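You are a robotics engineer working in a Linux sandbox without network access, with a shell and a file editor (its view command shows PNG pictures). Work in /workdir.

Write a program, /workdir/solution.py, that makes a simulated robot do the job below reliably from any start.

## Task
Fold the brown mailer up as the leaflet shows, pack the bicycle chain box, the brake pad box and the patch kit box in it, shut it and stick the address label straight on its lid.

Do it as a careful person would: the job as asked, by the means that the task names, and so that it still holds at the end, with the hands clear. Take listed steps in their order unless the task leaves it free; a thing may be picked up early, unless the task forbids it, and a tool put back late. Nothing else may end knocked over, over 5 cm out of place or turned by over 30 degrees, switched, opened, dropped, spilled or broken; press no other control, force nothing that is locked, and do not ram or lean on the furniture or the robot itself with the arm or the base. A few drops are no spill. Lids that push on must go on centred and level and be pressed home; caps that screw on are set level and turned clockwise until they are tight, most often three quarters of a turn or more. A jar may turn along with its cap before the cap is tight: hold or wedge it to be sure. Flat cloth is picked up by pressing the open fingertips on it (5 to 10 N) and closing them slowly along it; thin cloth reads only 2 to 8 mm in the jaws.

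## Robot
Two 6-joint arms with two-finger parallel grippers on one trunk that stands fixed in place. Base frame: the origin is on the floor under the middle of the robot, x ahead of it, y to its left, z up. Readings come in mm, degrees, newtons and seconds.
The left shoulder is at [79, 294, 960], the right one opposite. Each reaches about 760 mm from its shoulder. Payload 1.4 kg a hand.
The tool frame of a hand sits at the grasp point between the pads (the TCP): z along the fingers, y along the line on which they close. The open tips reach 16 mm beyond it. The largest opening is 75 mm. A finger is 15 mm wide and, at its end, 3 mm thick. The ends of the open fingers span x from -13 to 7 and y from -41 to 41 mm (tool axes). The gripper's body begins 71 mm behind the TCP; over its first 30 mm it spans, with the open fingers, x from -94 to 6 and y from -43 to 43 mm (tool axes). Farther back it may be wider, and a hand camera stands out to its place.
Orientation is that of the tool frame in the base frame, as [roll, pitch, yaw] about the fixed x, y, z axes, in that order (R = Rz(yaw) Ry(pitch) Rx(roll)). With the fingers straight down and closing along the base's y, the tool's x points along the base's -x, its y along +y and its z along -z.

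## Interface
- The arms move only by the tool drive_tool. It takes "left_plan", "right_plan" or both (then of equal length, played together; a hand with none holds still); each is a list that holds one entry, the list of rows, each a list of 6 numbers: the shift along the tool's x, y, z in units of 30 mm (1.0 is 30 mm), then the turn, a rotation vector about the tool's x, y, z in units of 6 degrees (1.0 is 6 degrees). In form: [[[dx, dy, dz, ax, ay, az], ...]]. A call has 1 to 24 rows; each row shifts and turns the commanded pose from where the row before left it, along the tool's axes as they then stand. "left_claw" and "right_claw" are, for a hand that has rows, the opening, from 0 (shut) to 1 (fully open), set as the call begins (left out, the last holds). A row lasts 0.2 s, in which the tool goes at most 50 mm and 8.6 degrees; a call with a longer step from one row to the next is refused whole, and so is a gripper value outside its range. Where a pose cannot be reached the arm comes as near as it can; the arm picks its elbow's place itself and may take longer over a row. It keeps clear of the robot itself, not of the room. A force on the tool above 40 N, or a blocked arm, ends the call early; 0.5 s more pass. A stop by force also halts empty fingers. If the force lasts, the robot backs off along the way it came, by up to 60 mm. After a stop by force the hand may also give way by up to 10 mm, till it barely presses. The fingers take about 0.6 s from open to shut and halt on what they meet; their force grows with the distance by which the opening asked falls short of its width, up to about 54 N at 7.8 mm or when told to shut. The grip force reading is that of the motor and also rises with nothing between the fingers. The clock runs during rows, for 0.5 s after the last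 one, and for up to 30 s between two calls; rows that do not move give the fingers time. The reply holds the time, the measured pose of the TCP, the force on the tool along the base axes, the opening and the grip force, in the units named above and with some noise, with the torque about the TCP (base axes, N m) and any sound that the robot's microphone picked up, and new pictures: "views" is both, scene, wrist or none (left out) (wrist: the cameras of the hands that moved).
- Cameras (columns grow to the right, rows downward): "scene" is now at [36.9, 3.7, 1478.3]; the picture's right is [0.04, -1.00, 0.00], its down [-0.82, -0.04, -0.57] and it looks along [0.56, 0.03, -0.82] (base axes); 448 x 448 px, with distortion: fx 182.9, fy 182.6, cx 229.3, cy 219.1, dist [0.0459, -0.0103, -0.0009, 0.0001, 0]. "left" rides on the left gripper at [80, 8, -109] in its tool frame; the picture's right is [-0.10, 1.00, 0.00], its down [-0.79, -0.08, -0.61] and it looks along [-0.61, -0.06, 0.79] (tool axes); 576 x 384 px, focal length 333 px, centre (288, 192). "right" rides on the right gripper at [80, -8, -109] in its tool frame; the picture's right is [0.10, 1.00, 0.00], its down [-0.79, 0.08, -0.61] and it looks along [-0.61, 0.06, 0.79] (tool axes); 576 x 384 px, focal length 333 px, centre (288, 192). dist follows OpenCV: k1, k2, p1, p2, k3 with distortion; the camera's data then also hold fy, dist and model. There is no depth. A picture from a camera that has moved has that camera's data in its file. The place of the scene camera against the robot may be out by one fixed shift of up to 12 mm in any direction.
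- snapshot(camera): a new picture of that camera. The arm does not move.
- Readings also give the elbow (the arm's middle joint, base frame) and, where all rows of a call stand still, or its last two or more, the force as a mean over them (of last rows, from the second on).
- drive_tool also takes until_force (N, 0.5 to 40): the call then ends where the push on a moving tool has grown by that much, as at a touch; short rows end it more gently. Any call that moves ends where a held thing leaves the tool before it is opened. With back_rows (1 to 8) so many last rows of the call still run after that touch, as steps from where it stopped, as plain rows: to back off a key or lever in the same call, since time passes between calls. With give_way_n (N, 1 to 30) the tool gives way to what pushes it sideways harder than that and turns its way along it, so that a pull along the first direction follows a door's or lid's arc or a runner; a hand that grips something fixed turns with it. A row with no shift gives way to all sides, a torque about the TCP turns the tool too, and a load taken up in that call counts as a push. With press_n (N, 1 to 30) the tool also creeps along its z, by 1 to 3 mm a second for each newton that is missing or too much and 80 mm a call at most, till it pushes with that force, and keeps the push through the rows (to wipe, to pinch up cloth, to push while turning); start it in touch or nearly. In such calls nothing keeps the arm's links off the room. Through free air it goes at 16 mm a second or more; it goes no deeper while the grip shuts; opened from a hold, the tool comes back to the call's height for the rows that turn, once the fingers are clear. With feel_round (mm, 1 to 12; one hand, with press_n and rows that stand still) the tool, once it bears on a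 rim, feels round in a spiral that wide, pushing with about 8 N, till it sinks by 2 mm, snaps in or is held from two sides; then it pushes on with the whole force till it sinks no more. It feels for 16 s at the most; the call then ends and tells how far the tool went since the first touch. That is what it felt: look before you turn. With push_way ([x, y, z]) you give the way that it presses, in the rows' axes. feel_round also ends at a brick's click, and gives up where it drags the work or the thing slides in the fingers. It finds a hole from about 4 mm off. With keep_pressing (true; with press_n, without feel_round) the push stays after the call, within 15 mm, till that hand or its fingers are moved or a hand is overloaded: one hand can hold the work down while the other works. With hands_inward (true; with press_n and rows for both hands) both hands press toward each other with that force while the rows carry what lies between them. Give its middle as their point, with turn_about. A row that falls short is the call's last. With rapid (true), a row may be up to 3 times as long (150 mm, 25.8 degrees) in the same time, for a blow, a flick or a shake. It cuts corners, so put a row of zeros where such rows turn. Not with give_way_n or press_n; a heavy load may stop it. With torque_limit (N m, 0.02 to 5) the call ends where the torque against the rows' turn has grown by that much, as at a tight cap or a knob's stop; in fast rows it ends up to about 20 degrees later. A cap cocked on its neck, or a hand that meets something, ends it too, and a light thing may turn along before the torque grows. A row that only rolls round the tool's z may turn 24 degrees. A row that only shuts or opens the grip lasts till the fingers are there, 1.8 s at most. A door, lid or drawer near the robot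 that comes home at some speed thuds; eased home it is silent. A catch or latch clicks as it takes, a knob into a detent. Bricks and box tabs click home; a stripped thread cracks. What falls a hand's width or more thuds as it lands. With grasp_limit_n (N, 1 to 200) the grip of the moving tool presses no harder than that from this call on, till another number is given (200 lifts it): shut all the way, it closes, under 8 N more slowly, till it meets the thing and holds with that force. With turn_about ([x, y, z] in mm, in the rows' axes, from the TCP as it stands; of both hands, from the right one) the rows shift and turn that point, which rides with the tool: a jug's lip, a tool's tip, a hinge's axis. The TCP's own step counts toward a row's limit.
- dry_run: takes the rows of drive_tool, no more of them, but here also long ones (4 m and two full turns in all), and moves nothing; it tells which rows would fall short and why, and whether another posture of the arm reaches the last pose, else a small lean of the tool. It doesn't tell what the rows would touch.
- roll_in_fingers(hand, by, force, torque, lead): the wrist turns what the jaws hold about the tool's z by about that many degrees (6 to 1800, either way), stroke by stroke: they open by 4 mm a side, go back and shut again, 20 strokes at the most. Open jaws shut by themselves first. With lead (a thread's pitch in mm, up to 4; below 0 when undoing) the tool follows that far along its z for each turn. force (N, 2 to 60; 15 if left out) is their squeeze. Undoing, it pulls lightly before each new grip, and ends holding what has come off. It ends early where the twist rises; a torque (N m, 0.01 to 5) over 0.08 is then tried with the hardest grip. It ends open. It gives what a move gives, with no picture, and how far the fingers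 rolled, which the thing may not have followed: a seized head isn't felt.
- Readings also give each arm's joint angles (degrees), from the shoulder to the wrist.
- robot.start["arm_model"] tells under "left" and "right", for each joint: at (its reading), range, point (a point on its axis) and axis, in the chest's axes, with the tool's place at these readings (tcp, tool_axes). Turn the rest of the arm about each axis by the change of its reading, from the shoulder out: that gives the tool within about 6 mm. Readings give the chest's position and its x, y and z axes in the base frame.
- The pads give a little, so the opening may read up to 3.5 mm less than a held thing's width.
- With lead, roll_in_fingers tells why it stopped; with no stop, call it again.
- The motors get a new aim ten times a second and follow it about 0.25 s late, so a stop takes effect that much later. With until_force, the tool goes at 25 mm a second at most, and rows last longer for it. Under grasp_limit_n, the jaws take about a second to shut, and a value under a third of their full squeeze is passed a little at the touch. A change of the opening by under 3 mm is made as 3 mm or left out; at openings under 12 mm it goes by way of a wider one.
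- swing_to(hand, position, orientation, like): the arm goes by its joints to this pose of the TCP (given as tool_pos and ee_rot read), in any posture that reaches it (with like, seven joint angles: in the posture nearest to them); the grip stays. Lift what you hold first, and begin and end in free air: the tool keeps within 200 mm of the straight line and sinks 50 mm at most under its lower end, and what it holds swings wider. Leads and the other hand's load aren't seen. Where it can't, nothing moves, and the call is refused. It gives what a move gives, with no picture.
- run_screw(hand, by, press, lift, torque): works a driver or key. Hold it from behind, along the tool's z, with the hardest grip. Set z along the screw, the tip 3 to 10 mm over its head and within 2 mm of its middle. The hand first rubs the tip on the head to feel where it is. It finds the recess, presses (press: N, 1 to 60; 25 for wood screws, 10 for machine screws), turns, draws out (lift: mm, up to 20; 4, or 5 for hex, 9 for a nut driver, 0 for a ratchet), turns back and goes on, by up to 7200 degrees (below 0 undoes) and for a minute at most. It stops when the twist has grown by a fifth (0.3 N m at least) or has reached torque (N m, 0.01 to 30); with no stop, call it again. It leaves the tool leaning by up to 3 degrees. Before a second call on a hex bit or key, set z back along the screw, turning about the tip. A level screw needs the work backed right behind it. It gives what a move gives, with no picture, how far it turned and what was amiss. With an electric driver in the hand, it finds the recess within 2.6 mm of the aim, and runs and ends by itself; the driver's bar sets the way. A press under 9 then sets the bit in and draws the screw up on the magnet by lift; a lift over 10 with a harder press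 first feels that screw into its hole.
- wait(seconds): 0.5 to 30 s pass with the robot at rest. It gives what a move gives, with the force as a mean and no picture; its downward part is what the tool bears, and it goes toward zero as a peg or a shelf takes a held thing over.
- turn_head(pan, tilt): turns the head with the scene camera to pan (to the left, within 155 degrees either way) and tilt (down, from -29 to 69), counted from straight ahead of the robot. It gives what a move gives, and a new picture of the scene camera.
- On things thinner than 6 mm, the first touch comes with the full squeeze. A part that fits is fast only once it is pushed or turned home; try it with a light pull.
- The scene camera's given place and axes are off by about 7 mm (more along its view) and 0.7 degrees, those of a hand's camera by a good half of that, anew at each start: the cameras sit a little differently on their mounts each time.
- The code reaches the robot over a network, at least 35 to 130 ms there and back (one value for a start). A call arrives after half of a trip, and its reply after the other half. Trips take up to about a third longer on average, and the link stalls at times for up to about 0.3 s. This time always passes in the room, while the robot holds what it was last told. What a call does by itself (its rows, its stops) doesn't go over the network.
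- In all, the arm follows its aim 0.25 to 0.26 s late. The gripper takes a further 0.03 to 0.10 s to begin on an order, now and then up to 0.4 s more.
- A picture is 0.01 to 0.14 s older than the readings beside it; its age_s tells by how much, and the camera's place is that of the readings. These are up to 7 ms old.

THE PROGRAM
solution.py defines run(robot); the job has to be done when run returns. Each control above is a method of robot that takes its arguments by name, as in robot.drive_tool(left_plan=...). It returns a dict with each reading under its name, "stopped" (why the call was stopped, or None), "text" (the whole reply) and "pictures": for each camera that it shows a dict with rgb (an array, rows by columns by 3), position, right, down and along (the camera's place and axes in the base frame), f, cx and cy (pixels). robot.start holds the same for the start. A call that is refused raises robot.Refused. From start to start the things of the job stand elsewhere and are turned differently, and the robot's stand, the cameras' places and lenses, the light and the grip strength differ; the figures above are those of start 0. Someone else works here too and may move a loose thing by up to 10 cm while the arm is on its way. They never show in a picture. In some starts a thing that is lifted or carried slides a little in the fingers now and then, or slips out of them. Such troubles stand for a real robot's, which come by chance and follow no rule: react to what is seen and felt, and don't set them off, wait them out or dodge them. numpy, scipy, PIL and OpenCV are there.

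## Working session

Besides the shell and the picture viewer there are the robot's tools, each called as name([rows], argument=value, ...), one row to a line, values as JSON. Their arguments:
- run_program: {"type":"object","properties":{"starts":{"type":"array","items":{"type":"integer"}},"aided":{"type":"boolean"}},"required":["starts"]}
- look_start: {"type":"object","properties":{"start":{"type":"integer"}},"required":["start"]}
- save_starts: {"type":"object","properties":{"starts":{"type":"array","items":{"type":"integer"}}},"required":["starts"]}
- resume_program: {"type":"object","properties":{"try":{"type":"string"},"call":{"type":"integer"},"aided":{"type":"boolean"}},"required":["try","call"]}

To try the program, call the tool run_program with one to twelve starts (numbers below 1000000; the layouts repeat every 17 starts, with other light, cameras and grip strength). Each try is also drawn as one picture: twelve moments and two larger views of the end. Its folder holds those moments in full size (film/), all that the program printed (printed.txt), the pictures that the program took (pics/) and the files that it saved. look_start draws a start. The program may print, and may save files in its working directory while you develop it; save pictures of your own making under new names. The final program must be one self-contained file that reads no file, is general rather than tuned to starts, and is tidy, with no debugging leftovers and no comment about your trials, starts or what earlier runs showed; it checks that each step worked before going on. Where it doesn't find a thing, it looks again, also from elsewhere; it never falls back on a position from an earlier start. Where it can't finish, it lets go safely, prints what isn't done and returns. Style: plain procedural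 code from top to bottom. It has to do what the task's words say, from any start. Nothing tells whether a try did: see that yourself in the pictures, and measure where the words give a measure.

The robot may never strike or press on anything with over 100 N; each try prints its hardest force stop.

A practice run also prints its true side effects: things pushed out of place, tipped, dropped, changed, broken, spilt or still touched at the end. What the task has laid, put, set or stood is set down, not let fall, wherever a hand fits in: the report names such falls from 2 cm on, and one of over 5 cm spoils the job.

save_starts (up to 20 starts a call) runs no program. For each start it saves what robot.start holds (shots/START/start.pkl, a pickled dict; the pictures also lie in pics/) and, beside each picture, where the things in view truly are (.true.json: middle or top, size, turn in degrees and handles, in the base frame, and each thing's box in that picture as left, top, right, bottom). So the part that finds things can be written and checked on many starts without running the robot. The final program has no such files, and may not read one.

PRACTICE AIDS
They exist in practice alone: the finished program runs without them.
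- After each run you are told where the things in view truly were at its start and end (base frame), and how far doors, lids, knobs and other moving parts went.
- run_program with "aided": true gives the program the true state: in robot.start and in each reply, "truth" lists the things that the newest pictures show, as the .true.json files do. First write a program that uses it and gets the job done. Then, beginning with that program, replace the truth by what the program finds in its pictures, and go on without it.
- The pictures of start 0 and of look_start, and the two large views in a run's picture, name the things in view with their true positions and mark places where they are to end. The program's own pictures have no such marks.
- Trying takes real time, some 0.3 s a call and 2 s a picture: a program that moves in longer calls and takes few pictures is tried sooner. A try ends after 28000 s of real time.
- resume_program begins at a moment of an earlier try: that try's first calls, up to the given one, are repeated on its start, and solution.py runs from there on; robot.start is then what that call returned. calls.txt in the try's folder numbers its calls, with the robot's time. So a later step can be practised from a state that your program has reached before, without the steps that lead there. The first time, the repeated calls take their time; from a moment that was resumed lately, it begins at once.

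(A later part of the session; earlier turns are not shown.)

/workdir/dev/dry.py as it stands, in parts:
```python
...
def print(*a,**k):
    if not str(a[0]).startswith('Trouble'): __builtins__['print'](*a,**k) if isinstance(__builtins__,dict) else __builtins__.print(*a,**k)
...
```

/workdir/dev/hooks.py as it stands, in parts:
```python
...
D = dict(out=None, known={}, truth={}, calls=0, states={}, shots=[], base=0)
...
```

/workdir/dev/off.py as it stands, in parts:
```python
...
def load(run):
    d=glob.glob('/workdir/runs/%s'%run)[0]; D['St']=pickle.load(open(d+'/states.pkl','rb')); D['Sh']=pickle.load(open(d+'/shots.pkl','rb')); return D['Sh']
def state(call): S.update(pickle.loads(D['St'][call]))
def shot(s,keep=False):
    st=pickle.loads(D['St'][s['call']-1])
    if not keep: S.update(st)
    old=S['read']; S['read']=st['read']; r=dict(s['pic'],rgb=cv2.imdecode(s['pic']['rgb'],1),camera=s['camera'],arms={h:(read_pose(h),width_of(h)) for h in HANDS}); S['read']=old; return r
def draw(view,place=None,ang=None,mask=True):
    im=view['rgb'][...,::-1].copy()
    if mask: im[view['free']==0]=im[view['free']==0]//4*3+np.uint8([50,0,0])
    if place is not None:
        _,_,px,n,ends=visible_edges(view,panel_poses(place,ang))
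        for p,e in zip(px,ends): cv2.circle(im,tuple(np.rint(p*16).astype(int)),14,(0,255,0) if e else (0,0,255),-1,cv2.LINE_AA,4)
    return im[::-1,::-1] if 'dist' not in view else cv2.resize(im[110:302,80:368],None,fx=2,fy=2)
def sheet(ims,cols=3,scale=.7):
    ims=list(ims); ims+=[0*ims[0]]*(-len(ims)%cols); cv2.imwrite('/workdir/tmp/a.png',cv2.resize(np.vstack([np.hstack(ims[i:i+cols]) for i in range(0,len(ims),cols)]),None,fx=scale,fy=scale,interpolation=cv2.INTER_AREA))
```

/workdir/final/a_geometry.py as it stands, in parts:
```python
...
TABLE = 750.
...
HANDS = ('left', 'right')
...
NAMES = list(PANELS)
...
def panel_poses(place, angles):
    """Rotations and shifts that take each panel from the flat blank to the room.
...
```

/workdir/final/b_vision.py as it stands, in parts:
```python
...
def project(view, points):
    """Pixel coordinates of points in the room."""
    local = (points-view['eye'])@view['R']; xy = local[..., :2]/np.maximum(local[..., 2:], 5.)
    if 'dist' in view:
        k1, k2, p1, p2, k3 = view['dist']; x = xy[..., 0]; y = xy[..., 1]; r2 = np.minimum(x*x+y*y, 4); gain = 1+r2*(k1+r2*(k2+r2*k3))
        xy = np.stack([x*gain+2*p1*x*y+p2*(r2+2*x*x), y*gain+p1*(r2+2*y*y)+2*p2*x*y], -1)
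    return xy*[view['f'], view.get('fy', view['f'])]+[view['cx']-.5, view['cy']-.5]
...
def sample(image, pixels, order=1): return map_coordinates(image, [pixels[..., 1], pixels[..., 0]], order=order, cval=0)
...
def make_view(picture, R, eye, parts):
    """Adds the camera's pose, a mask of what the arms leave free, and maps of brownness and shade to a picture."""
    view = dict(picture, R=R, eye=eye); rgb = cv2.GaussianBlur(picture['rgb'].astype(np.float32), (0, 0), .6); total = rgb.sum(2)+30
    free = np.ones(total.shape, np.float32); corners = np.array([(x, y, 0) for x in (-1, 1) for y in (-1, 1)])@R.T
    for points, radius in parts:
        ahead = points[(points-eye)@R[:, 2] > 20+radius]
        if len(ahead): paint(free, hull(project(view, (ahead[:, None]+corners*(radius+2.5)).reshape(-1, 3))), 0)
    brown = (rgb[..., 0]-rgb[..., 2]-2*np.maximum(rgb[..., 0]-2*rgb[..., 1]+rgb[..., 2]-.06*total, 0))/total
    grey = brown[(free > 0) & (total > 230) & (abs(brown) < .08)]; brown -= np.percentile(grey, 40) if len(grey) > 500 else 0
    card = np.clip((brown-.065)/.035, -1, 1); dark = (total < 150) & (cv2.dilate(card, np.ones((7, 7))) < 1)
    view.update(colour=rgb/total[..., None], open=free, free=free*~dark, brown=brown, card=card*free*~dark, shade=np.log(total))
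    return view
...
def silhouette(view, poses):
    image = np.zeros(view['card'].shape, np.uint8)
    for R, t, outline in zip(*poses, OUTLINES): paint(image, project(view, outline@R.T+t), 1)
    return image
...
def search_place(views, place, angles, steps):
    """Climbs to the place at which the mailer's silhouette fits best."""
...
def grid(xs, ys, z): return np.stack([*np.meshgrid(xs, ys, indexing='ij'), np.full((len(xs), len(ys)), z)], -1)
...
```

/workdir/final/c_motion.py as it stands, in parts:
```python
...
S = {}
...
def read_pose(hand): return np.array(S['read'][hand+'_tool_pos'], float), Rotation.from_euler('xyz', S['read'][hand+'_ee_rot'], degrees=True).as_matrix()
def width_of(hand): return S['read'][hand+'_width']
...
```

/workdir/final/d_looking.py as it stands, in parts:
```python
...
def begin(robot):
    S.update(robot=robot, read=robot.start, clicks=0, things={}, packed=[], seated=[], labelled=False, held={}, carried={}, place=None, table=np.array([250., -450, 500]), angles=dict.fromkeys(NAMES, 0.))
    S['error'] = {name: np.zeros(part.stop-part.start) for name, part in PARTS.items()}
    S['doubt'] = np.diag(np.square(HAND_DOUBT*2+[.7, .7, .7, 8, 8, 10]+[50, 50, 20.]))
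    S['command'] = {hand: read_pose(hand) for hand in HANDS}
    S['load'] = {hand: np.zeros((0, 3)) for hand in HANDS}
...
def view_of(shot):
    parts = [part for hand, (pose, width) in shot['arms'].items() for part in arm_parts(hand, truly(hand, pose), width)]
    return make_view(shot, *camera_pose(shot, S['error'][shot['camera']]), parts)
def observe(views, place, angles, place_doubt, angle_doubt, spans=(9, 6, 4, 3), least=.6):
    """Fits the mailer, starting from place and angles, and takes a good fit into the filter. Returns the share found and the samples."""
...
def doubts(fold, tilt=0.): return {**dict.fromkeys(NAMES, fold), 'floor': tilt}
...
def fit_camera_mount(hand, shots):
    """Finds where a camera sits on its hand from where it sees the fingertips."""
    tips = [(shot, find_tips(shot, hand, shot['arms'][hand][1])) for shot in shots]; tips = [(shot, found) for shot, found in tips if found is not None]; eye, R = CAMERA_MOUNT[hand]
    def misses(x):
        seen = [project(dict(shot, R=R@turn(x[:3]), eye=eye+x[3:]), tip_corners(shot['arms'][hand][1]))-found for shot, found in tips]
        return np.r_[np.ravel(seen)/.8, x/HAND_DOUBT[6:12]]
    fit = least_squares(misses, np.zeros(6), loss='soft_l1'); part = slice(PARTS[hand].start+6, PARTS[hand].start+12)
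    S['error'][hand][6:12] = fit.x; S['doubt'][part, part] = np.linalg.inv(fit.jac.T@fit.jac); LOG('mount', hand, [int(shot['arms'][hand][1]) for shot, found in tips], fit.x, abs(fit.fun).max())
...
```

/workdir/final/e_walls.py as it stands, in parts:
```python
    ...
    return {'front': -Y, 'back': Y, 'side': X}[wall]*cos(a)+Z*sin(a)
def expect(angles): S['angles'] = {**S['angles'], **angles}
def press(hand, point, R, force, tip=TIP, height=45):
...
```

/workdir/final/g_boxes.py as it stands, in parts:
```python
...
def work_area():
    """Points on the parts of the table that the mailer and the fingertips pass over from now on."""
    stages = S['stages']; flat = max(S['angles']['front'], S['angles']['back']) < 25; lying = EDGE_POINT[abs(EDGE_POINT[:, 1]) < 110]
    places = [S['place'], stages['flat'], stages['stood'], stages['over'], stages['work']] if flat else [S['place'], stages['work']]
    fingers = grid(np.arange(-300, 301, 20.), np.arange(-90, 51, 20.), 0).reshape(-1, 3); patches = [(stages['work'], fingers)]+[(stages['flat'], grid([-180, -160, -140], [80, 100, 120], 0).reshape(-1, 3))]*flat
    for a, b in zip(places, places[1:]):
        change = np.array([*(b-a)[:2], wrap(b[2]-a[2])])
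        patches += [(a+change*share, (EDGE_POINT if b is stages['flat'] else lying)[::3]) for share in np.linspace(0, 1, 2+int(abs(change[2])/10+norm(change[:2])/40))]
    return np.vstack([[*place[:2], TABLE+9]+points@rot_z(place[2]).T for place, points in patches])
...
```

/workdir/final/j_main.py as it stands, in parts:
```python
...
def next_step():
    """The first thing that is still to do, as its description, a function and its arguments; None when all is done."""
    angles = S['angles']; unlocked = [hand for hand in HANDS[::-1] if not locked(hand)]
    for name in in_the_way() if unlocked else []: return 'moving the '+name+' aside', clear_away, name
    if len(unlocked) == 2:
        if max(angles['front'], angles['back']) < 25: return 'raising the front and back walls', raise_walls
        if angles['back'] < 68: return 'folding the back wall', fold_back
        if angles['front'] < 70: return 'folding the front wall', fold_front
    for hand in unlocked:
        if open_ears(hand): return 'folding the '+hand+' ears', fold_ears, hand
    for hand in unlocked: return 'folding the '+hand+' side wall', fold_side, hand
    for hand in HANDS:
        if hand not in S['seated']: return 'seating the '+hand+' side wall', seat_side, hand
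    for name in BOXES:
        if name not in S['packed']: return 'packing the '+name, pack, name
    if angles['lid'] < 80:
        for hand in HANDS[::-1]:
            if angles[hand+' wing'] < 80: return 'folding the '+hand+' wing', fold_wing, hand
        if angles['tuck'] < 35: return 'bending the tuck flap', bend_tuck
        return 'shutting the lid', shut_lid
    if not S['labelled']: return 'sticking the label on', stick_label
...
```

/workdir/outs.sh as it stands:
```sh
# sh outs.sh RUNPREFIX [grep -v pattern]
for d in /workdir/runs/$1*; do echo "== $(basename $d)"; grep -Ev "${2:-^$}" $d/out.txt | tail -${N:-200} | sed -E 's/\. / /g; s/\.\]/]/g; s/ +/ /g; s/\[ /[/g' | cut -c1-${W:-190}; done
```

run_program(starts=[12,1,0,6], aided=true)

```text
start 12: the program ran to its end; ended at 87 s after 54 calls; force stops 0; side effects: none; picture: runs/080_start12/film.png
truly, at the start (base frame, mm): brown mailer middle [404.0, 88.0, 751.0], turned -74.0 degrees; bicycle chain box middle [394.0, 456.0, 760.0], turned -21.0 degrees; brown mailer inside top [408.0, 89.0, 753.0], turned -74.0 degrees; brake pad box middle [646.0, 288.0, 759.0], turned -110.0 degrees; patch kit box middle [405.0, -228.0, 760.0], turned 27.0 degrees; address label middle [615.0, -127.0, 826.0], turned -114.0 degrees; brown mailer left wall top middle [363.0, 229.0, 751.0], turned to -0.0 degrees (shut 90.0, open 0.0); brown mailer left inner wall middle [355.0, 258.0, 751.0], turned to -0.0 degrees (shut 90.0, open 0.0); brown mailer left outer wall middle [372.0, 199.0, 751.0], turned to -0.0 degrees (shut 90.0, open 0.0); brown mailer left front ear middle [302.0, 169.0, 751.0], turned to -0.0 degrees (shut 90.0, open 0.0); brown mailer right front ear middle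 [361.0, -35.0, 751.0], turned to -0.0 degrees (shut 90.0, open 0.0); brown mailer left back ear middle [447.0, 211.0, 751.0], turned to 0.0 degrees (shut 90.0, open 0.0); brown mailer front wall middle [331.0, 67.0, 751.0], turned to 0.0 degrees (shut 90.0, open 0.0); brown mailer right outer wall middle [436.0, -24.0, 751.0], turned to -0.0 degrees (shut 90.0, open 0.0); brown mailer right wall top middle [445.0, -53.0, 751.0], turned to -0.0 degrees (shut 90.0, open 0.0); brown mailer right inner wall middle [453.0, -82.0, 751.0], turned to -0.0 degrees (shut 90.0, open 0.0)
truly, at the end (base frame, mm): brown mailer middle [404.0, 88.0, 751.0], turned -74.0 degrees; bicycle chain box middle [394.0, 456.0, 760.0], turned -21.0 degrees; brown mailer inside top [408.0, 89.0, 753.0], turned -74.0 degrees; brake pad box middle [646.0, 288.0, 759.0], turned -110.0 degrees; patch kit box middle [405.0, -228.0, 760.0], turned 27.0 degrees; address label middle [615.0, -127.0, 826.0], turned -114.0 degrees; brown mailer left inner wall middle [355.0, 258.0, 751.0], turned to -0.0 degrees (shut 90.0, open 0.0); brown mailer left front ear middle [302.0, 169.0, 751.0], turned to -0.0 degrees (shut 90.0, open 0.0); brown mailer left wall top middle [363.0, 229.0, 751.0], turned to -0.0 degrees (shut 90.0, open 0.0); brown mailer left outer wall middle [372.0, 199.0, 751.0], turned to -0.0 degrees (shut 90.0, open 0.0); brown mailer left back ear middle [447.0, 211.0, 751.0], turned to 0.0 degrees (shut 90.0, open 0.0); brown mailer front wall middle [331.0, 67.0, 751.0], turned to 0.0 degrees (shut 90.0, open 0.0); brown mailer right front ear middle [361.0, -35.0, 751.0], turned to -0.0 degrees (shut 90.0, open 0.0); brown mailer left lid wing middle [523.0, 223.0, 751.0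], turned to 0.0 degrees (shut 90.0, open 0.0); brown mailer back wall middle [478.0, 109.0, 751.0], turned to -0.0 degrees (shut 90.0, open 0.0); brown mailer right inner wall middle [453.0, -82.0, 751.0], turned to -0.0 degrees (shut 90.0, open 0.0)
truly, parts that move: brown mailer left wall top turns from 90 (shut) to 0 (open) degrees: -0 at the start, -0 to -0 on the way, -0 at the end; brown mailer left inner wall turns from 90 (shut) to 0 (open) degrees: -0 at the start, -0 to -0 on the way, -0 at the end; brown mailer left outer wall turns from 90 (shut) to 0 (open) degrees: -0 at the start, -0 to -0 on the way, -0 at the end; brown mailer left front ear turns from 90 (shut) to 0 (open) degrees: -0 at the start, -0 to -0 on the way, -0 at the end; brown mailer right front ear turns from 90 (shut) to 0 (open) degrees: -0 at the start, -0 to -0 on the way, -0 at the end; brown mailer left back ear turns from 90 (shut) to 0 (open) degrees: 0 at the start, 0 to 0 on the way, 0 at the end; brown mailer front wall turns from 90 (shut) to 0 (open) degrees: 0 at the start, 0 to 0 on the way, 0 at the end; brown mailer right outer wall turns from 90 (shut) to 0 (open) degrees: -0 at the start, -0 to -0 on the way, -0 at the end

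start 1: the program ran to its end; ended at 81 s after 55 calls; force stops 0; side effects: none; picture: runs/080_start1/film.png
truly, at the start (base frame, mm): brown mailer middle [370.0, -9.0, 751.0], turned -98.0 degrees; bicycle chain box middle [367.0, 281.0, 760.0], turned -141.0 degrees; brown mailer inside top [374.0, -10.0, 753.0], turned -98.0 degrees; brake pad box middle [512.0, 241.0, 759.0], turned -166.0 degrees; patch kit box middle [328.0, -309.0, 760.0], turned 170.0 degrees; address label middle [419.0, -367.0, 826.0], turned -91.0 degrees; brown mailer left front ear middle [311.0, 106.0, 751.0], turned to -0.0 degrees (shut 90.0, open 0.0); brown mailer left outer wall middle [386.0, 105.0, 751.0], turned to -0.0 degrees (shut 90.0, open 0.0); brown mailer left wall top middle [391.0, 136.0, 751.0], turned to -0.0 degrees (shut 90.0, open 0.0); brown mailer left inner wall middle [395.0, 166.0, 751.0], turned to -0.0 degrees (shut 90.0, open 0.0); brown mailer right outer wall middle [353.0, -124.0, 751.0], turned to -0.0 degrees (shut 90.0, open 0.0); brown mailer right front ear middle [281.0, -104.0, 751.0], turned to -0.0 degrees (shut 90.0, open 0.0); brown mailer right wall top middle [349.0, -155.0, 751.0], turned to -0.0 degrees (shut 90.0, open 0.0); brown mailer right inner wall middle [345.0, -185.0, 751.0], turned to -0.0 degrees (shut 90.0, open 0.0); brown mailer front wall middle [294.0, 1.0, 751.0], turned to 0.0 degrees (shut 90.0, open 0.0); brown mailer left back ear middle [459.0, 85.0, 751.0], turned to 0.0 degrees (shut 90.0, open 0.0)
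truly, at the end (base frame, mm): brown mailer middle [370.0, -9.0, 751.0], turned -98.0 degrees; bicycle chain box middle [367.0, 281.0, 760.0], turned -141.0 degrees; brown mailer inside top [374.0, -10.0, 753.0], turned -98.0 degrees; brake pad box middle [512.0, 241.0, 759.0], turned -166.0 degrees; patch kit box middle [328.0, -309.0, 760.0], turned 170.0 degrees; address label middle [419.0, -367.0, 826.0], turned -91.0 degrees; brown mailer right inner wall middle [345.0, -185.0, 751.0], turned to -0.0 degrees (shut 90.0, open 0.0); brown mailer right wall top middle [349.0, -155.0, 751.0], turned to -0.0 degrees (shut 90.0, open 0.0); brown mailer right front ear middle [281.0, -104.0, 751.0], turned to -0.0 degrees (shut 90.0, open 0.0); brown mailer left front ear middle [311.0, 106.0, 751.0], turned to -0.0 degrees (shut 90.0, open 0.0); brown mailer right outer wall middle [353.0, -124.0, 751.0], turned to -0.0 degrees (shut 90.0, open 0.0); brown mailer left inner wall middle [395.0, 166.0, 751.0], turned to -0.0 degrees (shut 90.0, open 0.0); label feeder middle [472.0, -369.0, 787.0], turned -91.0 degrees; brown mailer left wall top middle [391.0, 136.0, 751.0], turned to -0.0 degrees (shut 90.0, open 0.0); brown mailer left outer wall middle [386.0, 105.0, 751.0], turned to -0.0 degrees (shut 90.0, open 0.0); brown mailer right back ear middle [429.0, -125.0, 751.0], turned to 0.0 degrees (shut 90.0, open 0.0)
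truly, parts that move: brown mailer left front ear turns from 90 (shut) to 0 (open) degrees: -0 at the start, -0 to -0 on the way, -0 at the end; brown mailer left outer wall turns from 90 (shut) to 0 (open) degrees: -0 at the start, -0 to -0 on the way, -0 at the end; brown mailer left wall top turns from 90 (shut) to 0 (open) degrees: -0 at the start, -0 to -0 on the way, -0 at the end; brown mailer left inner wall turns from 90 (shut) to 0 (open) degrees: -0 at the start, -0 to -0 on the way, -0 at the end; brown mailer right outer wall turns from 90 (shut) to 0 (open) degrees: -0 at the start, -0 to -0 on the way, -0 at the end; brown mailer right front ear turns from 90 (shut) to 0 (open) degrees: -0 at the start, -0 to -0 on the way, -0 at the end; brown mailer right wall top turns from 90 (shut) to 0 (open) degrees: -0 at the start, -0 to -0 on the way, -0 at the end; brown mailer right inner wall turns from 90 (shut) to 0 (open) degrees: -0 at the start, -0 to -0 on the way, -0 at the end

start 0: the program ran to its end; ended at 75 s after 49 calls; force stops 0; side effects: none; picture: runs/080_start0/film.png
truly, at the start (base frame, mm): brown mailer middle [489.0, -9.0, 751.0], turned -64.0 degrees; bicycle chain box middle [526.0, 278.0, 760.0], turned 155.0 degrees; brown mailer inside top [493.0, -7.0, 753.0], turned -64.0 degrees; brake pad box middle [481.0, 412.0, 759.0], turned -81.0 degrees; patch kit box middle [412.0, -264.0, 760.0], turned -2.0 degrees; address label middle [525.0, -269.0, 826.0], turned -106.0 degrees; brown mailer left inner wall middle [412.0, 150.0, 751.0], turned to -0.0 degrees (shut 90.0, open 0.0); brown mailer left wall top middle [425.0, 123.0, 751.0], turned to -0.0 degrees (shut 90.0, open 0.0); brown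 mailer front wall middle [421.0, -42.0, 751.0], turned to 0.0 degrees (shut 90.0, open 0.0); brown mailer left outer wall middle [438.0, 96.0, 751.0], turned to -0.0 degrees (shut 90.0, open 0.0); brown mailer left front ear middle [375.0, 54.0, 751.0], turned to -0.0 degrees (shut 90.0, open 0.0); brown mailer right front ear middle [468.0, -137.0, 751.0], turned to -0.0 degrees (shut 90.0, open 0.0); brown mailer left back ear middle [510.0, 120.0, 751.0], turned to 0.0 degrees (shut 90.0, open 0.0); brown mailer right outer wall middle [540.0, -113.0, 751.0], turned to -0.0 degrees (shut 90.0, open 0.0); brown mailer right wall top middle [554.0, -141.0, 751.0], turned to -0.0 degrees (shut 90.0, open 0.0); brown mailer left lid wing middle [583.0, 145.0, 751.0], turned to 0.0 degrees (shut 90.0, open 0.0)
truly, at the end (base frame, mm): brown mailer middle [489.0, -9.0, 751.0], turned -64.0 degrees; bicycle chain box middle [526.0, 278.0, 760.0], turned 155.0 degrees; brown mailer inside top [493.0, -7.0, 753.0], turned -64.0 degrees; brake pad box middle [481.0, 412.0, 759.0], turned -81.0 degrees; patch kit box middle [412.0, -264.0, 760.0], turned -2.0 degrees; address label middle [525.0, -269.0, 826.0], turned -106.0 degrees; brown mailer left inner wall middle [412.0, 150.0, 751.0], turned to -0.0 degrees (shut 90.0, open 0.0); brown mailer left wall top middle [425.0, 123.0, 751.0], turned to -0.0 degrees (shut 90.0, open 0.0); brown mailer right front ear middle [468.0, -137.0, 751.0], turned to -0.0 degrees (shut 90.0, open 0.0); brown mailer left front ear middle [375.0, 54.0, 751.0], turned to -0.0 degrees (shut 90.0, open 0.0); brown mailer left outer wall middle [438.0, 96.0, 751.0], turned to -0.0 degrees (shut 90.0, open 0.0); brown mailer front wall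 middle [421.0, -42.0, 751.0], turned to 0.0 degrees (shut 90.0, open 0.0); label feeder middle [576.0, -283.0, 787.0], turned -106.0 degrees; brown mailer left back ear middle [510.0, 120.0, 751.0], turned to 0.0 degrees (shut 90.0, open 0.0); brown mailer right wall top middle [554.0, -141.0, 751.0], turned to -0.0 degrees (shut 90.0, open 0.0); brown mailer right inner wall middle [567.0, -168.0, 751.0], turned to -0.0 degrees (shut 90.0, open 0.0)
truly, parts that move: brown mailer left inner wall turns from 90 (shut) to 0 (open) degrees: -0 at the start, -0 to -0 on the way, -0 at the end; brown mailer left wall top turns from 90 (shut) to 0 (open) degrees: -0 at the start, -0 to -0 on the way, -0 at the end; brown mailer front wall turns from 90 (shut) to 0 (open) degrees: 0 at the start, 0 to 0 on the way, 0 at the end; brown mailer left outer wall turns from 90 (shut) to 0 (open) degrees: -0 at the start, -0 to -0 on the way, -0 at the end; brown mailer left front ear turns from 90 (shut) to 0 (open) degrees: -0 at the start, -0 to -0 on the way, -0 at the end; brown mailer right front ear turns from 90 (shut) to 0 (open) degrees: -0 at the start, -0 to -0 on the way, -0 at the end; brown mailer left back ear turns from 90 (shut) to 0 (open) degrees: 0 at the start, 0 to 0 on the way, 0 at the end; brown mailer right outer wall turns from 90 (shut) to 0 (open) degrees: -0 at the start, -0 to -0 on the way, -0 at the end

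start 6: the program ran to its end; ended at 98 s after 64 calls; force stops 0; side effects: none; picture: runs/080_start6/film.png
truly, at the start (base frame, mm): brown mailer middle [541.0, 146.0, 751.0], turned 138.0 degrees; bicycle chain box middle [530.0, 422.0, 760.0], turned -112.0 degrees; brown mailer inside top [538.0, 143.0, 753.0], turned 138.0 degrees; brake pad box middle [626.0, 315.0, 759.0], turned -103.0 degrees; patch kit box middle [444.0, -169.0, 760.0], turned -140.0 degrees; address label middle [648.0, -226.0, 826.0], turned -87.0 degrees; paint shaker start button middle [483.0, 670.0, 910.0], slid to -0.0 (shut 0.0, open 3.0); brown mailer right inner wall middle [409.0, 263.0, 751.0], turned to -0.0 degrees (shut 90.0, open 0.0); shaker hood middle [561.0, 740.0, 1065.0], turned to -0.0 degrees (shut 0.0, open 100.0); brown mailer right wall top middle [431.0, 243.0, 751.0], turned to -0.0 degrees (shut 90.0, open 0.0); shaker carriage middle [590.0, 740.0, 971.0], slid to 0.0 (shut -12.0, open 12.0); brown mailer right outer wall middle [454.0, 223.0, 751.0], turned to -0.0 degrees (shut 90.0, open 0.0)
truly, at the end (base frame, mm): brown mailer middle [541.0, 146.0, 751.0], turned 138.0 degrees; bicycle chain box middle [530.0, 422.0, 760.0], turned -112.0 degrees; brown mailer inside top [538.0, 143.0, 753.0], turned 138.0 degrees; brake pad box middle [626.0, 315.0, 759.0], turned -103.0 degrees; patch kit box middle [444.0, -169.0, 760.0], turned -140.0 degrees; address label middle [648.0, -226.0, 826.0], turned -87.0 degrees; brown mailer right inner wall middle [409.0, 263.0, 751.0], turned to -0.0 degrees (shut 90.0, open 0.0); brown mailer right wall top middle [431.0, 243.0, 751.0], turned to -0.0 degrees (shut 90.0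, open 0.0); brown mailer right back ear middle [412.0, 160.0, 751.0], turned to 0.0 degrees (shut 90.0, open 0.0); brown mailer right outer wall middle [454.0, 223.0, 751.0], turned to -0.0 degrees (shut 90.0, open 0.0); brown mailer right lid wing middle [367.0, 97.0, 751.0], turned to 0.0 degrees (shut 90.0, open 0.0); brown mailer right front ear middle [511.0, 272.0, 751.0], turned to -0.0 degrees (shut 90.0, open 0.0); brown mailer tuck flap middle [393.0, -20.0, 751.0], turned to -0.0 degrees (shut 90.0, open 0.0); brown mailer back wall middle [490.0, 89.0, 751.0], turned to -0.0 degrees (shut 90.0, open 0.0); brown mailer lid middle [440.0, 33.0, 751.0], turned to -0.0 degrees (shut 90.0, open 0.0); brown mailer front wall middle [591.0, 203.0, 751.0], turned to 0.0 degrees (shut 90.0, open 0.0)
truly, parts that move: paint shaker start button slides from 0 (shut) to 3 (open) mm: -0 at the start, -0 to -0 on the way, -0 at the end; brown mailer right inner wall turns from 90 (shut) to 0 (open) degrees: -0 at the start, -0 to -0 on the way, -0 at the end; shaker hood turns from 0 (shut) to 100 (open) degrees: -0 at the start, -0 to -0 on the way, -0 at the end; brown mailer right wall top turns from 90 (shut) to 0 (open) degrees: -0 at the start, -0 to -0 on the way, -0 at the end; shaker carriage slides from -12 (shut) to 12 (open) mm: 0 at the start, 0 to 0 on the way, 0 at the end; brown mailer right outer wall turns from 90 (shut) to 0 (open) degrees: -0 at the start, -0 to -0 on the way, -0 at the end; brown mailer right back ear turns from 90 (shut) to 0 (open) degrees: 0 at the start, 0 to 0 on the way, 0 at the end; brown mailer right lid wing turns from 90 (shut) to 0 (open) degrees: 0 at the start, 0 to 0 on the way, 0 at the end
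```

```bash
cd /workdir && W=300 sh outs.sh 080
```

```text
== 080_start0
4 found [493.7 -1 -63.9] [348 -448 502] 0.95 at [494 -1 -64] err [4.7 8 0.1] 
49 errors 9 [0.2 -0.1 0.2 -0.2 2.7 -2 ] [-0.5 0.1 0.8 1.3 -1.6 -0.9] 
CRASH [('run', 1142), ('main', 1086), ('prepare', 1073), ('calibrate', 557), ('require', 309)] RuntimeError('the cameras could not be calibrated on the blank')
END calls 49 sim 74.4 real 79 cpu 9
== 080_start1
4 found [368 -16.6 -98.7] [250 -516 434] 0.94 at [368 -17 -99] err [-2 -7.6 -0.7] 
49 errors 15 [0.3 0.2 0.7 -0.1 1.5 -0.8] [-0.5 0 0.9 1.7 0.8 -0.6] 
54 look at label [411.9 -374.9 88.7] 0.93 err [-7.1 -7.9 -0.3]
CRASH [('main', 1086), ('work', 1076), ('next_step', 1046), ('in_the_way', 920), ('work_area', 915)] TypeError("can't multiply sequence by non-int of type 'numpy.bool'")
END calls 55 sim 80.5 real 83 cpu 7
== 080_start12
4 found [398.7 94.5 -73.8] [302 -408 542] 0.95 at [399 95 -74] err [-5.3 6.5 0.2] 
26 route right [0 3 1] 1.5 
38 route right [0 7 1] -6.7 
49 errors 15 [0.5 -0.7 0.8 -4.3 0.2 -3.3] [-0.2 0.6 0.2 0.5 1.1 0.6] 
53 look at label [616.5 -133.9 66.3] 0.85 err [1.5 -6.9 0.3]
CRASH [('main', 1086), ('work', 1076), ('next_step', 1046), ('in_the_way', 920), ('work_area', 915)] TypeError("can't multiply sequence by non-int of type 'numpy.bool'")
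END calls 54 sim 87.3 real 88 cpu 8
== 080_start6
4 found [535.6 145.5 -221.2] [364 -424 526] 0.94 at [536 146 -221] err [-5.4 -0.5 0.8] 
26 route right [0 6 1] -17.1 
29 route right [0 1] 1.7 
49 errors 15 [-0.5 -0.1 0.7 1.8 -0.7 0.2] [0.3 0.5 0.1 0.2 1.2 -0.3] 
63 look at label [640.9 -228.8 93.8] 0.96 err [-7.1 -2.8 0.8]
CRASH [('main', 1086), ('work', 1076), ('next_step', 1046), ('in_the_way', 920), ('work_area', 915)] TypeError("can't multiply sequence by non-int of type 'numpy.bool'")
END calls 64 sim 97.9 real 101 cpu 8
```

```bash
cd /workdir && sed -i "s/    stages = S\['stages'\]; flat = max(S\['angles'\]\['front'\], S\['angles'\]\['back'\]) < 25;/    stages = S['stages']; flat = blank();/" final/g_boxes.py && sed -i "s/        if max(angles\['front'\], angles\['back'\]) < 25: return/        if blank(): return/" final/j_main.py && sed -i "s/^def expect(angles):/def blank(): return bool(max(S['angles']['front'], S['angles']['back']) < 25)\ndef expect(angles):/" final/e_walls.py && cat > tmp/c1.py <<'E'
exec(open('/workdir/dev/off.py').read())
Sh=load(sys.argv[1]); cal=[s for s in Sh if 'calibrate' in s['by']]; state(cal[0]['call']-1); shots=[shot(s,True) for s in cal]; S['read']=pickle.loads(D['St'][cal[-1]['call']-1])['read']
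def LOG(*a): print(*map(fmt,a))
for hand in HANDS: fit_camera_mount(hand,[s for s in shots if s['camera']==hand])
doubt = S['doubt'].copy(); first = S['place']
for _ in range(2):
    S['doubt'] = doubt.copy(); S['place'] = first; res=[]; ims=[]
    for sh in shots:
        view = view_of(sh); r=[]
        for steps in ((), (8, 4, 2), (32, 16, 8, 4, 2)):
            place = search_place([view], S['place'], S['angles'], steps); r.append(observe([view], place, dict.fromkeys(NAMES, 0.), (.1, .1, .05), doubts(.3), (20, 14, 9, 6, 4, 3), .72)[0])
            if r[-1]>=.72: break
        res.append(sh['camera'][0]+'/'.join('%.2f'%x for x in r)); ims.append(draw(view_of(sh),S['place'],S['angles']))
    print(*res)
sheet(ims,4,.65)
E
python3 tmp/c1.py 080_start0
```

```text
mount left [75 0 0 75 0 40] [-0. 0.1 -0.3 -1.1 0.8 4.3] 1.4
mount right [75 0 74 0 75 0 40] [-0. 0. 0. 1.2 1.2 -5. ] 1.3
l0.38/0.38/0.39 l0.19/0.05/0.14 l0.83 l0.17/0.17/0.17 l0.51/0.51/0.24 l0.53/0.53/0.53 l0.17/0.04/0.18 r0.74 r0.74 r0.87 r0.80 r0.78 r0.75 r0.77 s0.95
l0.39/0.39/0.39 l0.18/0.05/0.00 l0.83 l0.17/0.17/0.17 l0.51/0.15/0.14 l0.54/0.54/0.54 l0.18/0.04/0.19 r0.73 r0.74 r0.87 r0.80 r0.79 r0.76 r0.77 s0.94
```

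View /workdir/tmp/a.png

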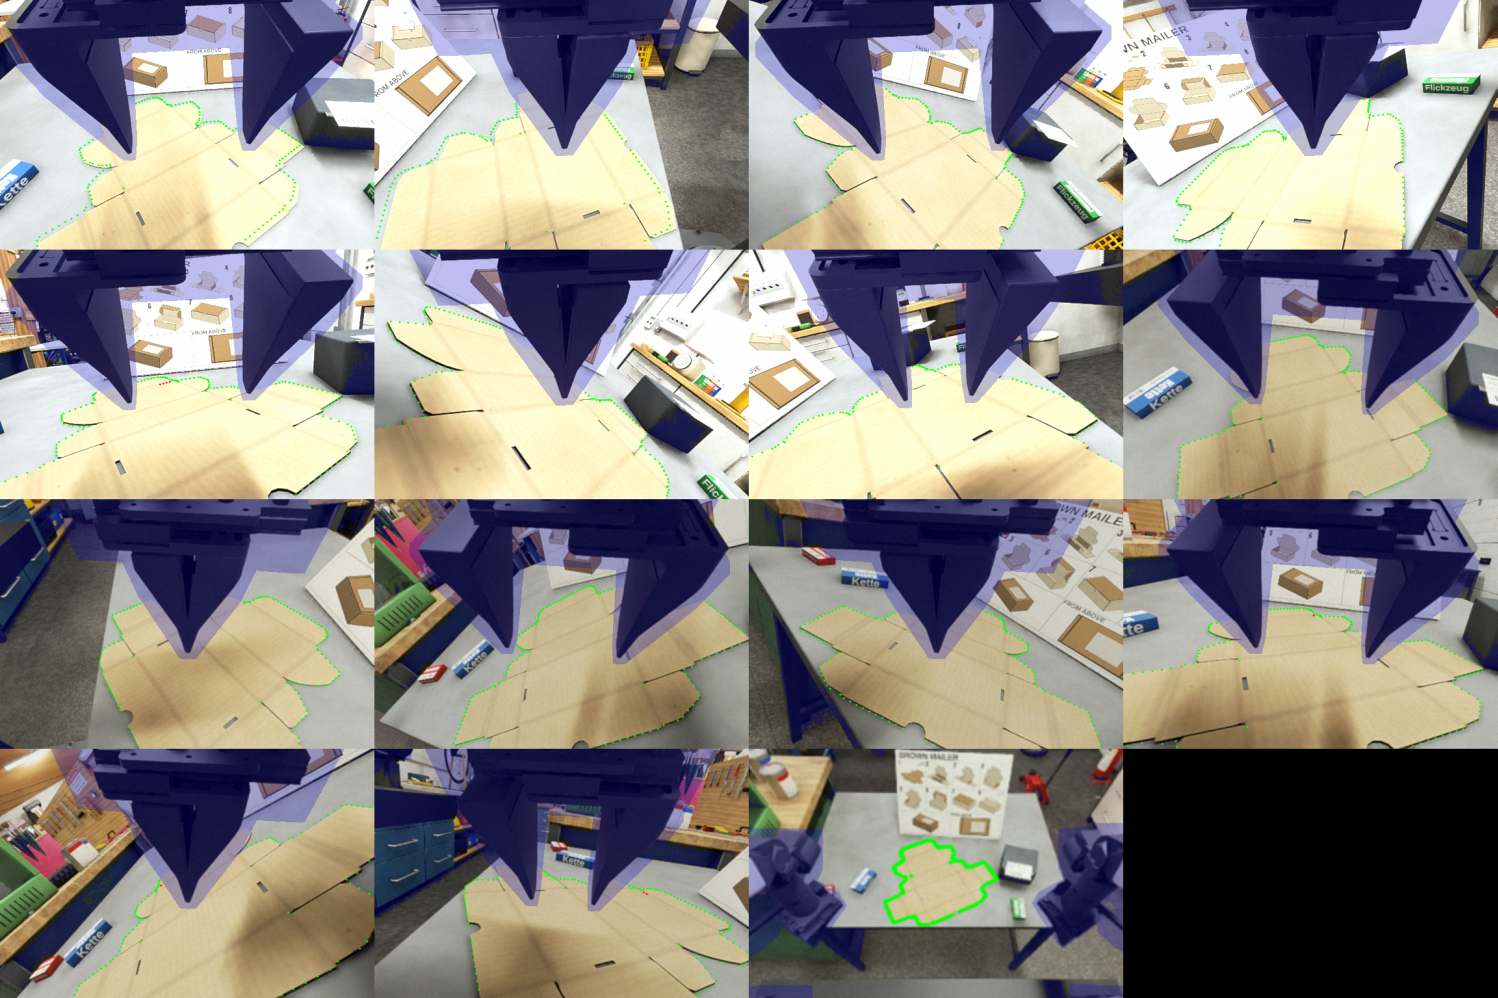

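```bash
cd /workdir && cat > tmp/c2.py <<'E'
exec(open('/workdir/dev/off.py').read())
for run in ('080_start0','080_start1','080_start6','080_start12','079_start15'):
  Sh=load(run); cal=[s for s in Sh if 'calibrate' in s['by']]; state(max(D['St'])); shots=[shot(s,True) for s in cal]
  for cam in HANDS:
    C=[];T=[]
    for sh in shots:
        if sh['camera']!=cam: continue
        v=view_of(sh); sil=silhouette(v,panel_poses(S['place'],S['angles'])); k=np.ones((25,25),np.uint8); rgb=v['rgb'].astype(float)
        C.append(rgb[(cv2.erode(sil,k)>0)&(v['open']>0)][::7]); T.append(rgb[(cv2.dilate(sil,np.ones((45,45),np.uint8))>0)&(cv2.dilate(sil,k)==0)&(v['open']>0)][::3])
    C=np.vstack(C);T=np.vstack(T); out=[]
    for lo in (60,100,140,180,210,230,245,253):
        hi={60:100,100:140,140:180,180:210,210:230,230:245,245:253,253:256}[lo]; m=(C[:,1]>=lo)&(C[:,1]<hi)
        if m.sum()>300: out.append('%s'%np.median(C[m],0).astype(int))
    print(run,cam[0],*out,'| table',np.median(T,0).astype(int),np.percentile(T,85,axis=0).astype(int))
E
python3 tmp/c2.py
```

```text
080_start0 l [159 135  96] [196 165 121] [224 198 146] [242 221 166] [253 239 191] [255 249 203] [255 255 212] | table [224 230 229] [239 245 246]
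080_start0 r [118  96  64] [151 124  86] [185 163 115] [207 191 150] | table [170 172 165] [186 187 180]
080_start1 l [159 129  91] [196 168 122] [211 185 136] | table [153 150 145] [170 168 163]
080_start1 r [111  89  59] [148 122  86] [192 169 123] [211 190 140] | table [152 153 149] [168 170 165]
080_start6 l [164 129  93] [195 165 120] [216 190 146] [239 212 166] | table [178 172 167] [187 181 177]
080_start6 r [125  97  65] [154 121  84] [193 159 114] [220 195 149] [248 220 168] | table [183 177 171] [200 194 187]
080_start12 l [150 128  99] [188 167 131] [202 182 145] | table [139 144 152] [154 160 168]
080_start12 r [112  90  65] [146 121  92] [186 161 125] [205 181 143] | table [136 138 142] [148 151 156]
079_start15 l [160 133  95] [191 167 121] [209 189 141] [234 213 161] | table [160 162 157] [173 176 171]
079_start15 r [118  92  61] [157 125  85] [196 167 119] [215 188 137] [240 211 156] | table [161 158 151] [176 173 165]
```

```bash
cd /workdir && python3 - <<'E'
s=open('final/b_vision.py').read()
s=s.replace("    brown = (rgb[..., 0]-rgb[..., 2]-2*np.maximum(rgb[..., 0]-2*rgb[..., 1]+rgb[..., 2]-.06*total, 0))/total\n",
"""    red, green, blue = rgb.transpose(2, 0, 1); red = np.maximum(red, (red > 245)*(1.55*green-.55*blue))
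    brown = (red-blue-2*np.maximum(red-2*green+blue-.06*total, 0))/np.minimum(total, 450)
""")
open('final/b_vision.py','w').write(s)
E
for r in 080_start0 080_start1 080_start6 080_start12; do python3 tmp/c1.py $r | tail -1; done
```

```text
l0.92 l0.95 l0.96 l0.92 l0.92 l0.91 l0.91 r0.89 r0.91 r0.92 r0.92 r0.93 r0.91 r0.89 s0.96
l0.91 l0.92 l0.92 l0.93 l0.94 l0.92 l0.89 r0.91 r0.90 r0.93 r0.94 r0.93 r0.90 r0.94 s0.95
l0.92 l0.76 l0.96 l0.93 l0.90 l0.92 l0.81 r0.91 r0.88 r0.94 r0.92 r0.92 r0.89 r0.90 s0.97
l0.92 l0.92 l0.94 l0.93 l0.92 l0.92 l0.91 r0.94 r0.92 r0.93 r0.91 r0.91 r0.90 r0.88 s0.91
```

save_starts(starts=[100,101,102,103,104,105,106,107,108,109,110,111,112,113,114,115,116,117,118,119])

```text
shots/100: start.pkl, pics/000_scene.true.json, pics/000_right.true.json, pics/000_left.true.json
shots/101: start.pkl, pics/000_scene.true.json, pics/000_right.true.json, pics/000_left.true.json
shots/102: start.pkl, pics/000_scene.true.json, pics/000_right.true.json, pics/000_left.true.json
shots/103: start.pkl, pics/000_scene.true.json, pics/000_right.true.json, pics/000_left.true.json
shots/104: start.pkl, pics/000_scene.true.json, pics/000_right.true.json, pics/000_left.true.json
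shots/105: start.pkl, pics/000_scene.true.json, pics/000_right.true.json, pics/000_left.true.json
shots/106: start.pkl, pics/000_scene.true.json, pics/000_right.true.json, pics/000_left.true.json
shots/107: start.pkl, pics/000_scene.true.json, pics/000_right.true.json, pics/000_left.true.json
shots/108: start.pkl, pics/000_scene.true.json, pics/000_right.true.json, pics/000_left.true.json
shots/109: start.pkl, pics/000_scene.true.json, pics/000_right.true.json, pics/000_left.true.json
shots/110: start.pkl, pics/000_scene.true.json, pics/000_right.true.json, pics/000_left.true.json
shots/111: start.pkl, pics/000_scene.true.json, pics/000_right.true.json, pics/000_left.true.json
shots/112: start.pkl, pics/000_scene.true.json, pics/000_right.true.json, pics/000_left.true.json
shots/113: start.pkl, pics/000_scene.true.json, pics/000_right.true.json, pics/000_left.true.json
shots/114: start.pkl, pics/000_scene.true.json, pics/000_right.true.json, pics/000_left.true.json
shots/115: start.pkl, pics/000_scene.true.json, pics/000_right.true.json, pics/000_left.true.json
shots/116: start.pkl, pics/000_scene.true.json, pics/000_right.true.json, pics/000_left.true.json
shots/117: start.pkl, pics/000_scene.true.json, pics/000_right.true.json, pics/000_left.true.json
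shots/118: start.pkl, pics/000_scene.true.json, pics/000_right.true.json, pics/000_left.true.json
shots/119: start.pkl, pics/000_scene.true.json, pics/000_right.true.json, pics/000_left.true.json
```

```bash
cd /workdir && cat > tmp/c3.py <<'E'
exec(open('/workdir/dev/off.py').read())
class R: pass
L=[]
for s in list(range(17))+list(range(100,120)):
    r=R(); r.start=pickle.load(open(f'/workdir/shots/{s}/start.pkl','rb')); begin(r)
    for cam in HANDS+('scene',):
        sh=dict(r.start['pictures'][cam],camera=cam,arms={h:(read_pose(h),width_of(h)) for h in HANDS})
        try: v=view_of(sh)
        except Exception as e: print(s,cam,e); continue
        px=project(v,grid(np.arange(370,700,8.),np.arange(-340,400,8.),TABLE)).reshape(-1,2); ok=sample(v['open'],px,0)>0
        if ok.sum()<300: continue
        c=v['rgb'][np.rint(px[ok,1]).astype(int),np.rint(px[ok,0]).astype(int)].astype(float); b=sample(v['brown'],px[ok],0); t=c[b<.06]
        if len(t)<100: continue
        m=np.median(t,0); L.append((m.mean(),(m[0]-m[2])/m.sum(),np.median(b[b>.08]) if (b>.08).sum()>80 else np.nan,s,cam,v))
A=np.array([l[:3] for l in L]); print(np.nanpercentile(A*[1,100,100],[0,5,25,50,75,95,100],axis=0).T)
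sel=[L[i] for i in list(np.argsort(A[:,0])[[0,1,-1,-2,-3]])+list(np.argsort(A[:,1])[[0,-1]])+list(np.argsort(A[:,2])[:1])]; ims=[]
for l in sel:
    v=l[-1]; print('%d %.3f %.3f'%l[:3],*l[3:5],end='; '); a=cv2.resize(v['rgb'][...,::-1],(576,384)); ims+=[a,cv2.resize(np.uint8(np.dstack([v['card']*127+128]*3)),(576,384))]
sheet(ims,4,.55)
E
python3 tmp/c3.py
```

```text
[[120.  133.  148.7 160.7 174.  198.  220.3]
 [ -5.5  -4.4  -1.8  -0.2   0.9   2.2   4.1]
 [ 10.2  10.6  13.1  14.2  15.   16.4  16.9]]
120 -0.047 0.145 14 right; 123 -0.022 0.135 118 left; 220 -0.008 0.166 0 left; 205 -0.018 0.128 3 left; 203 -0.005 0.146 112 right; 133 -0.055 0.122 115 left; 153 0.041 0.162 103 scene; 190 -0.025 0.102 102 scene; 
```

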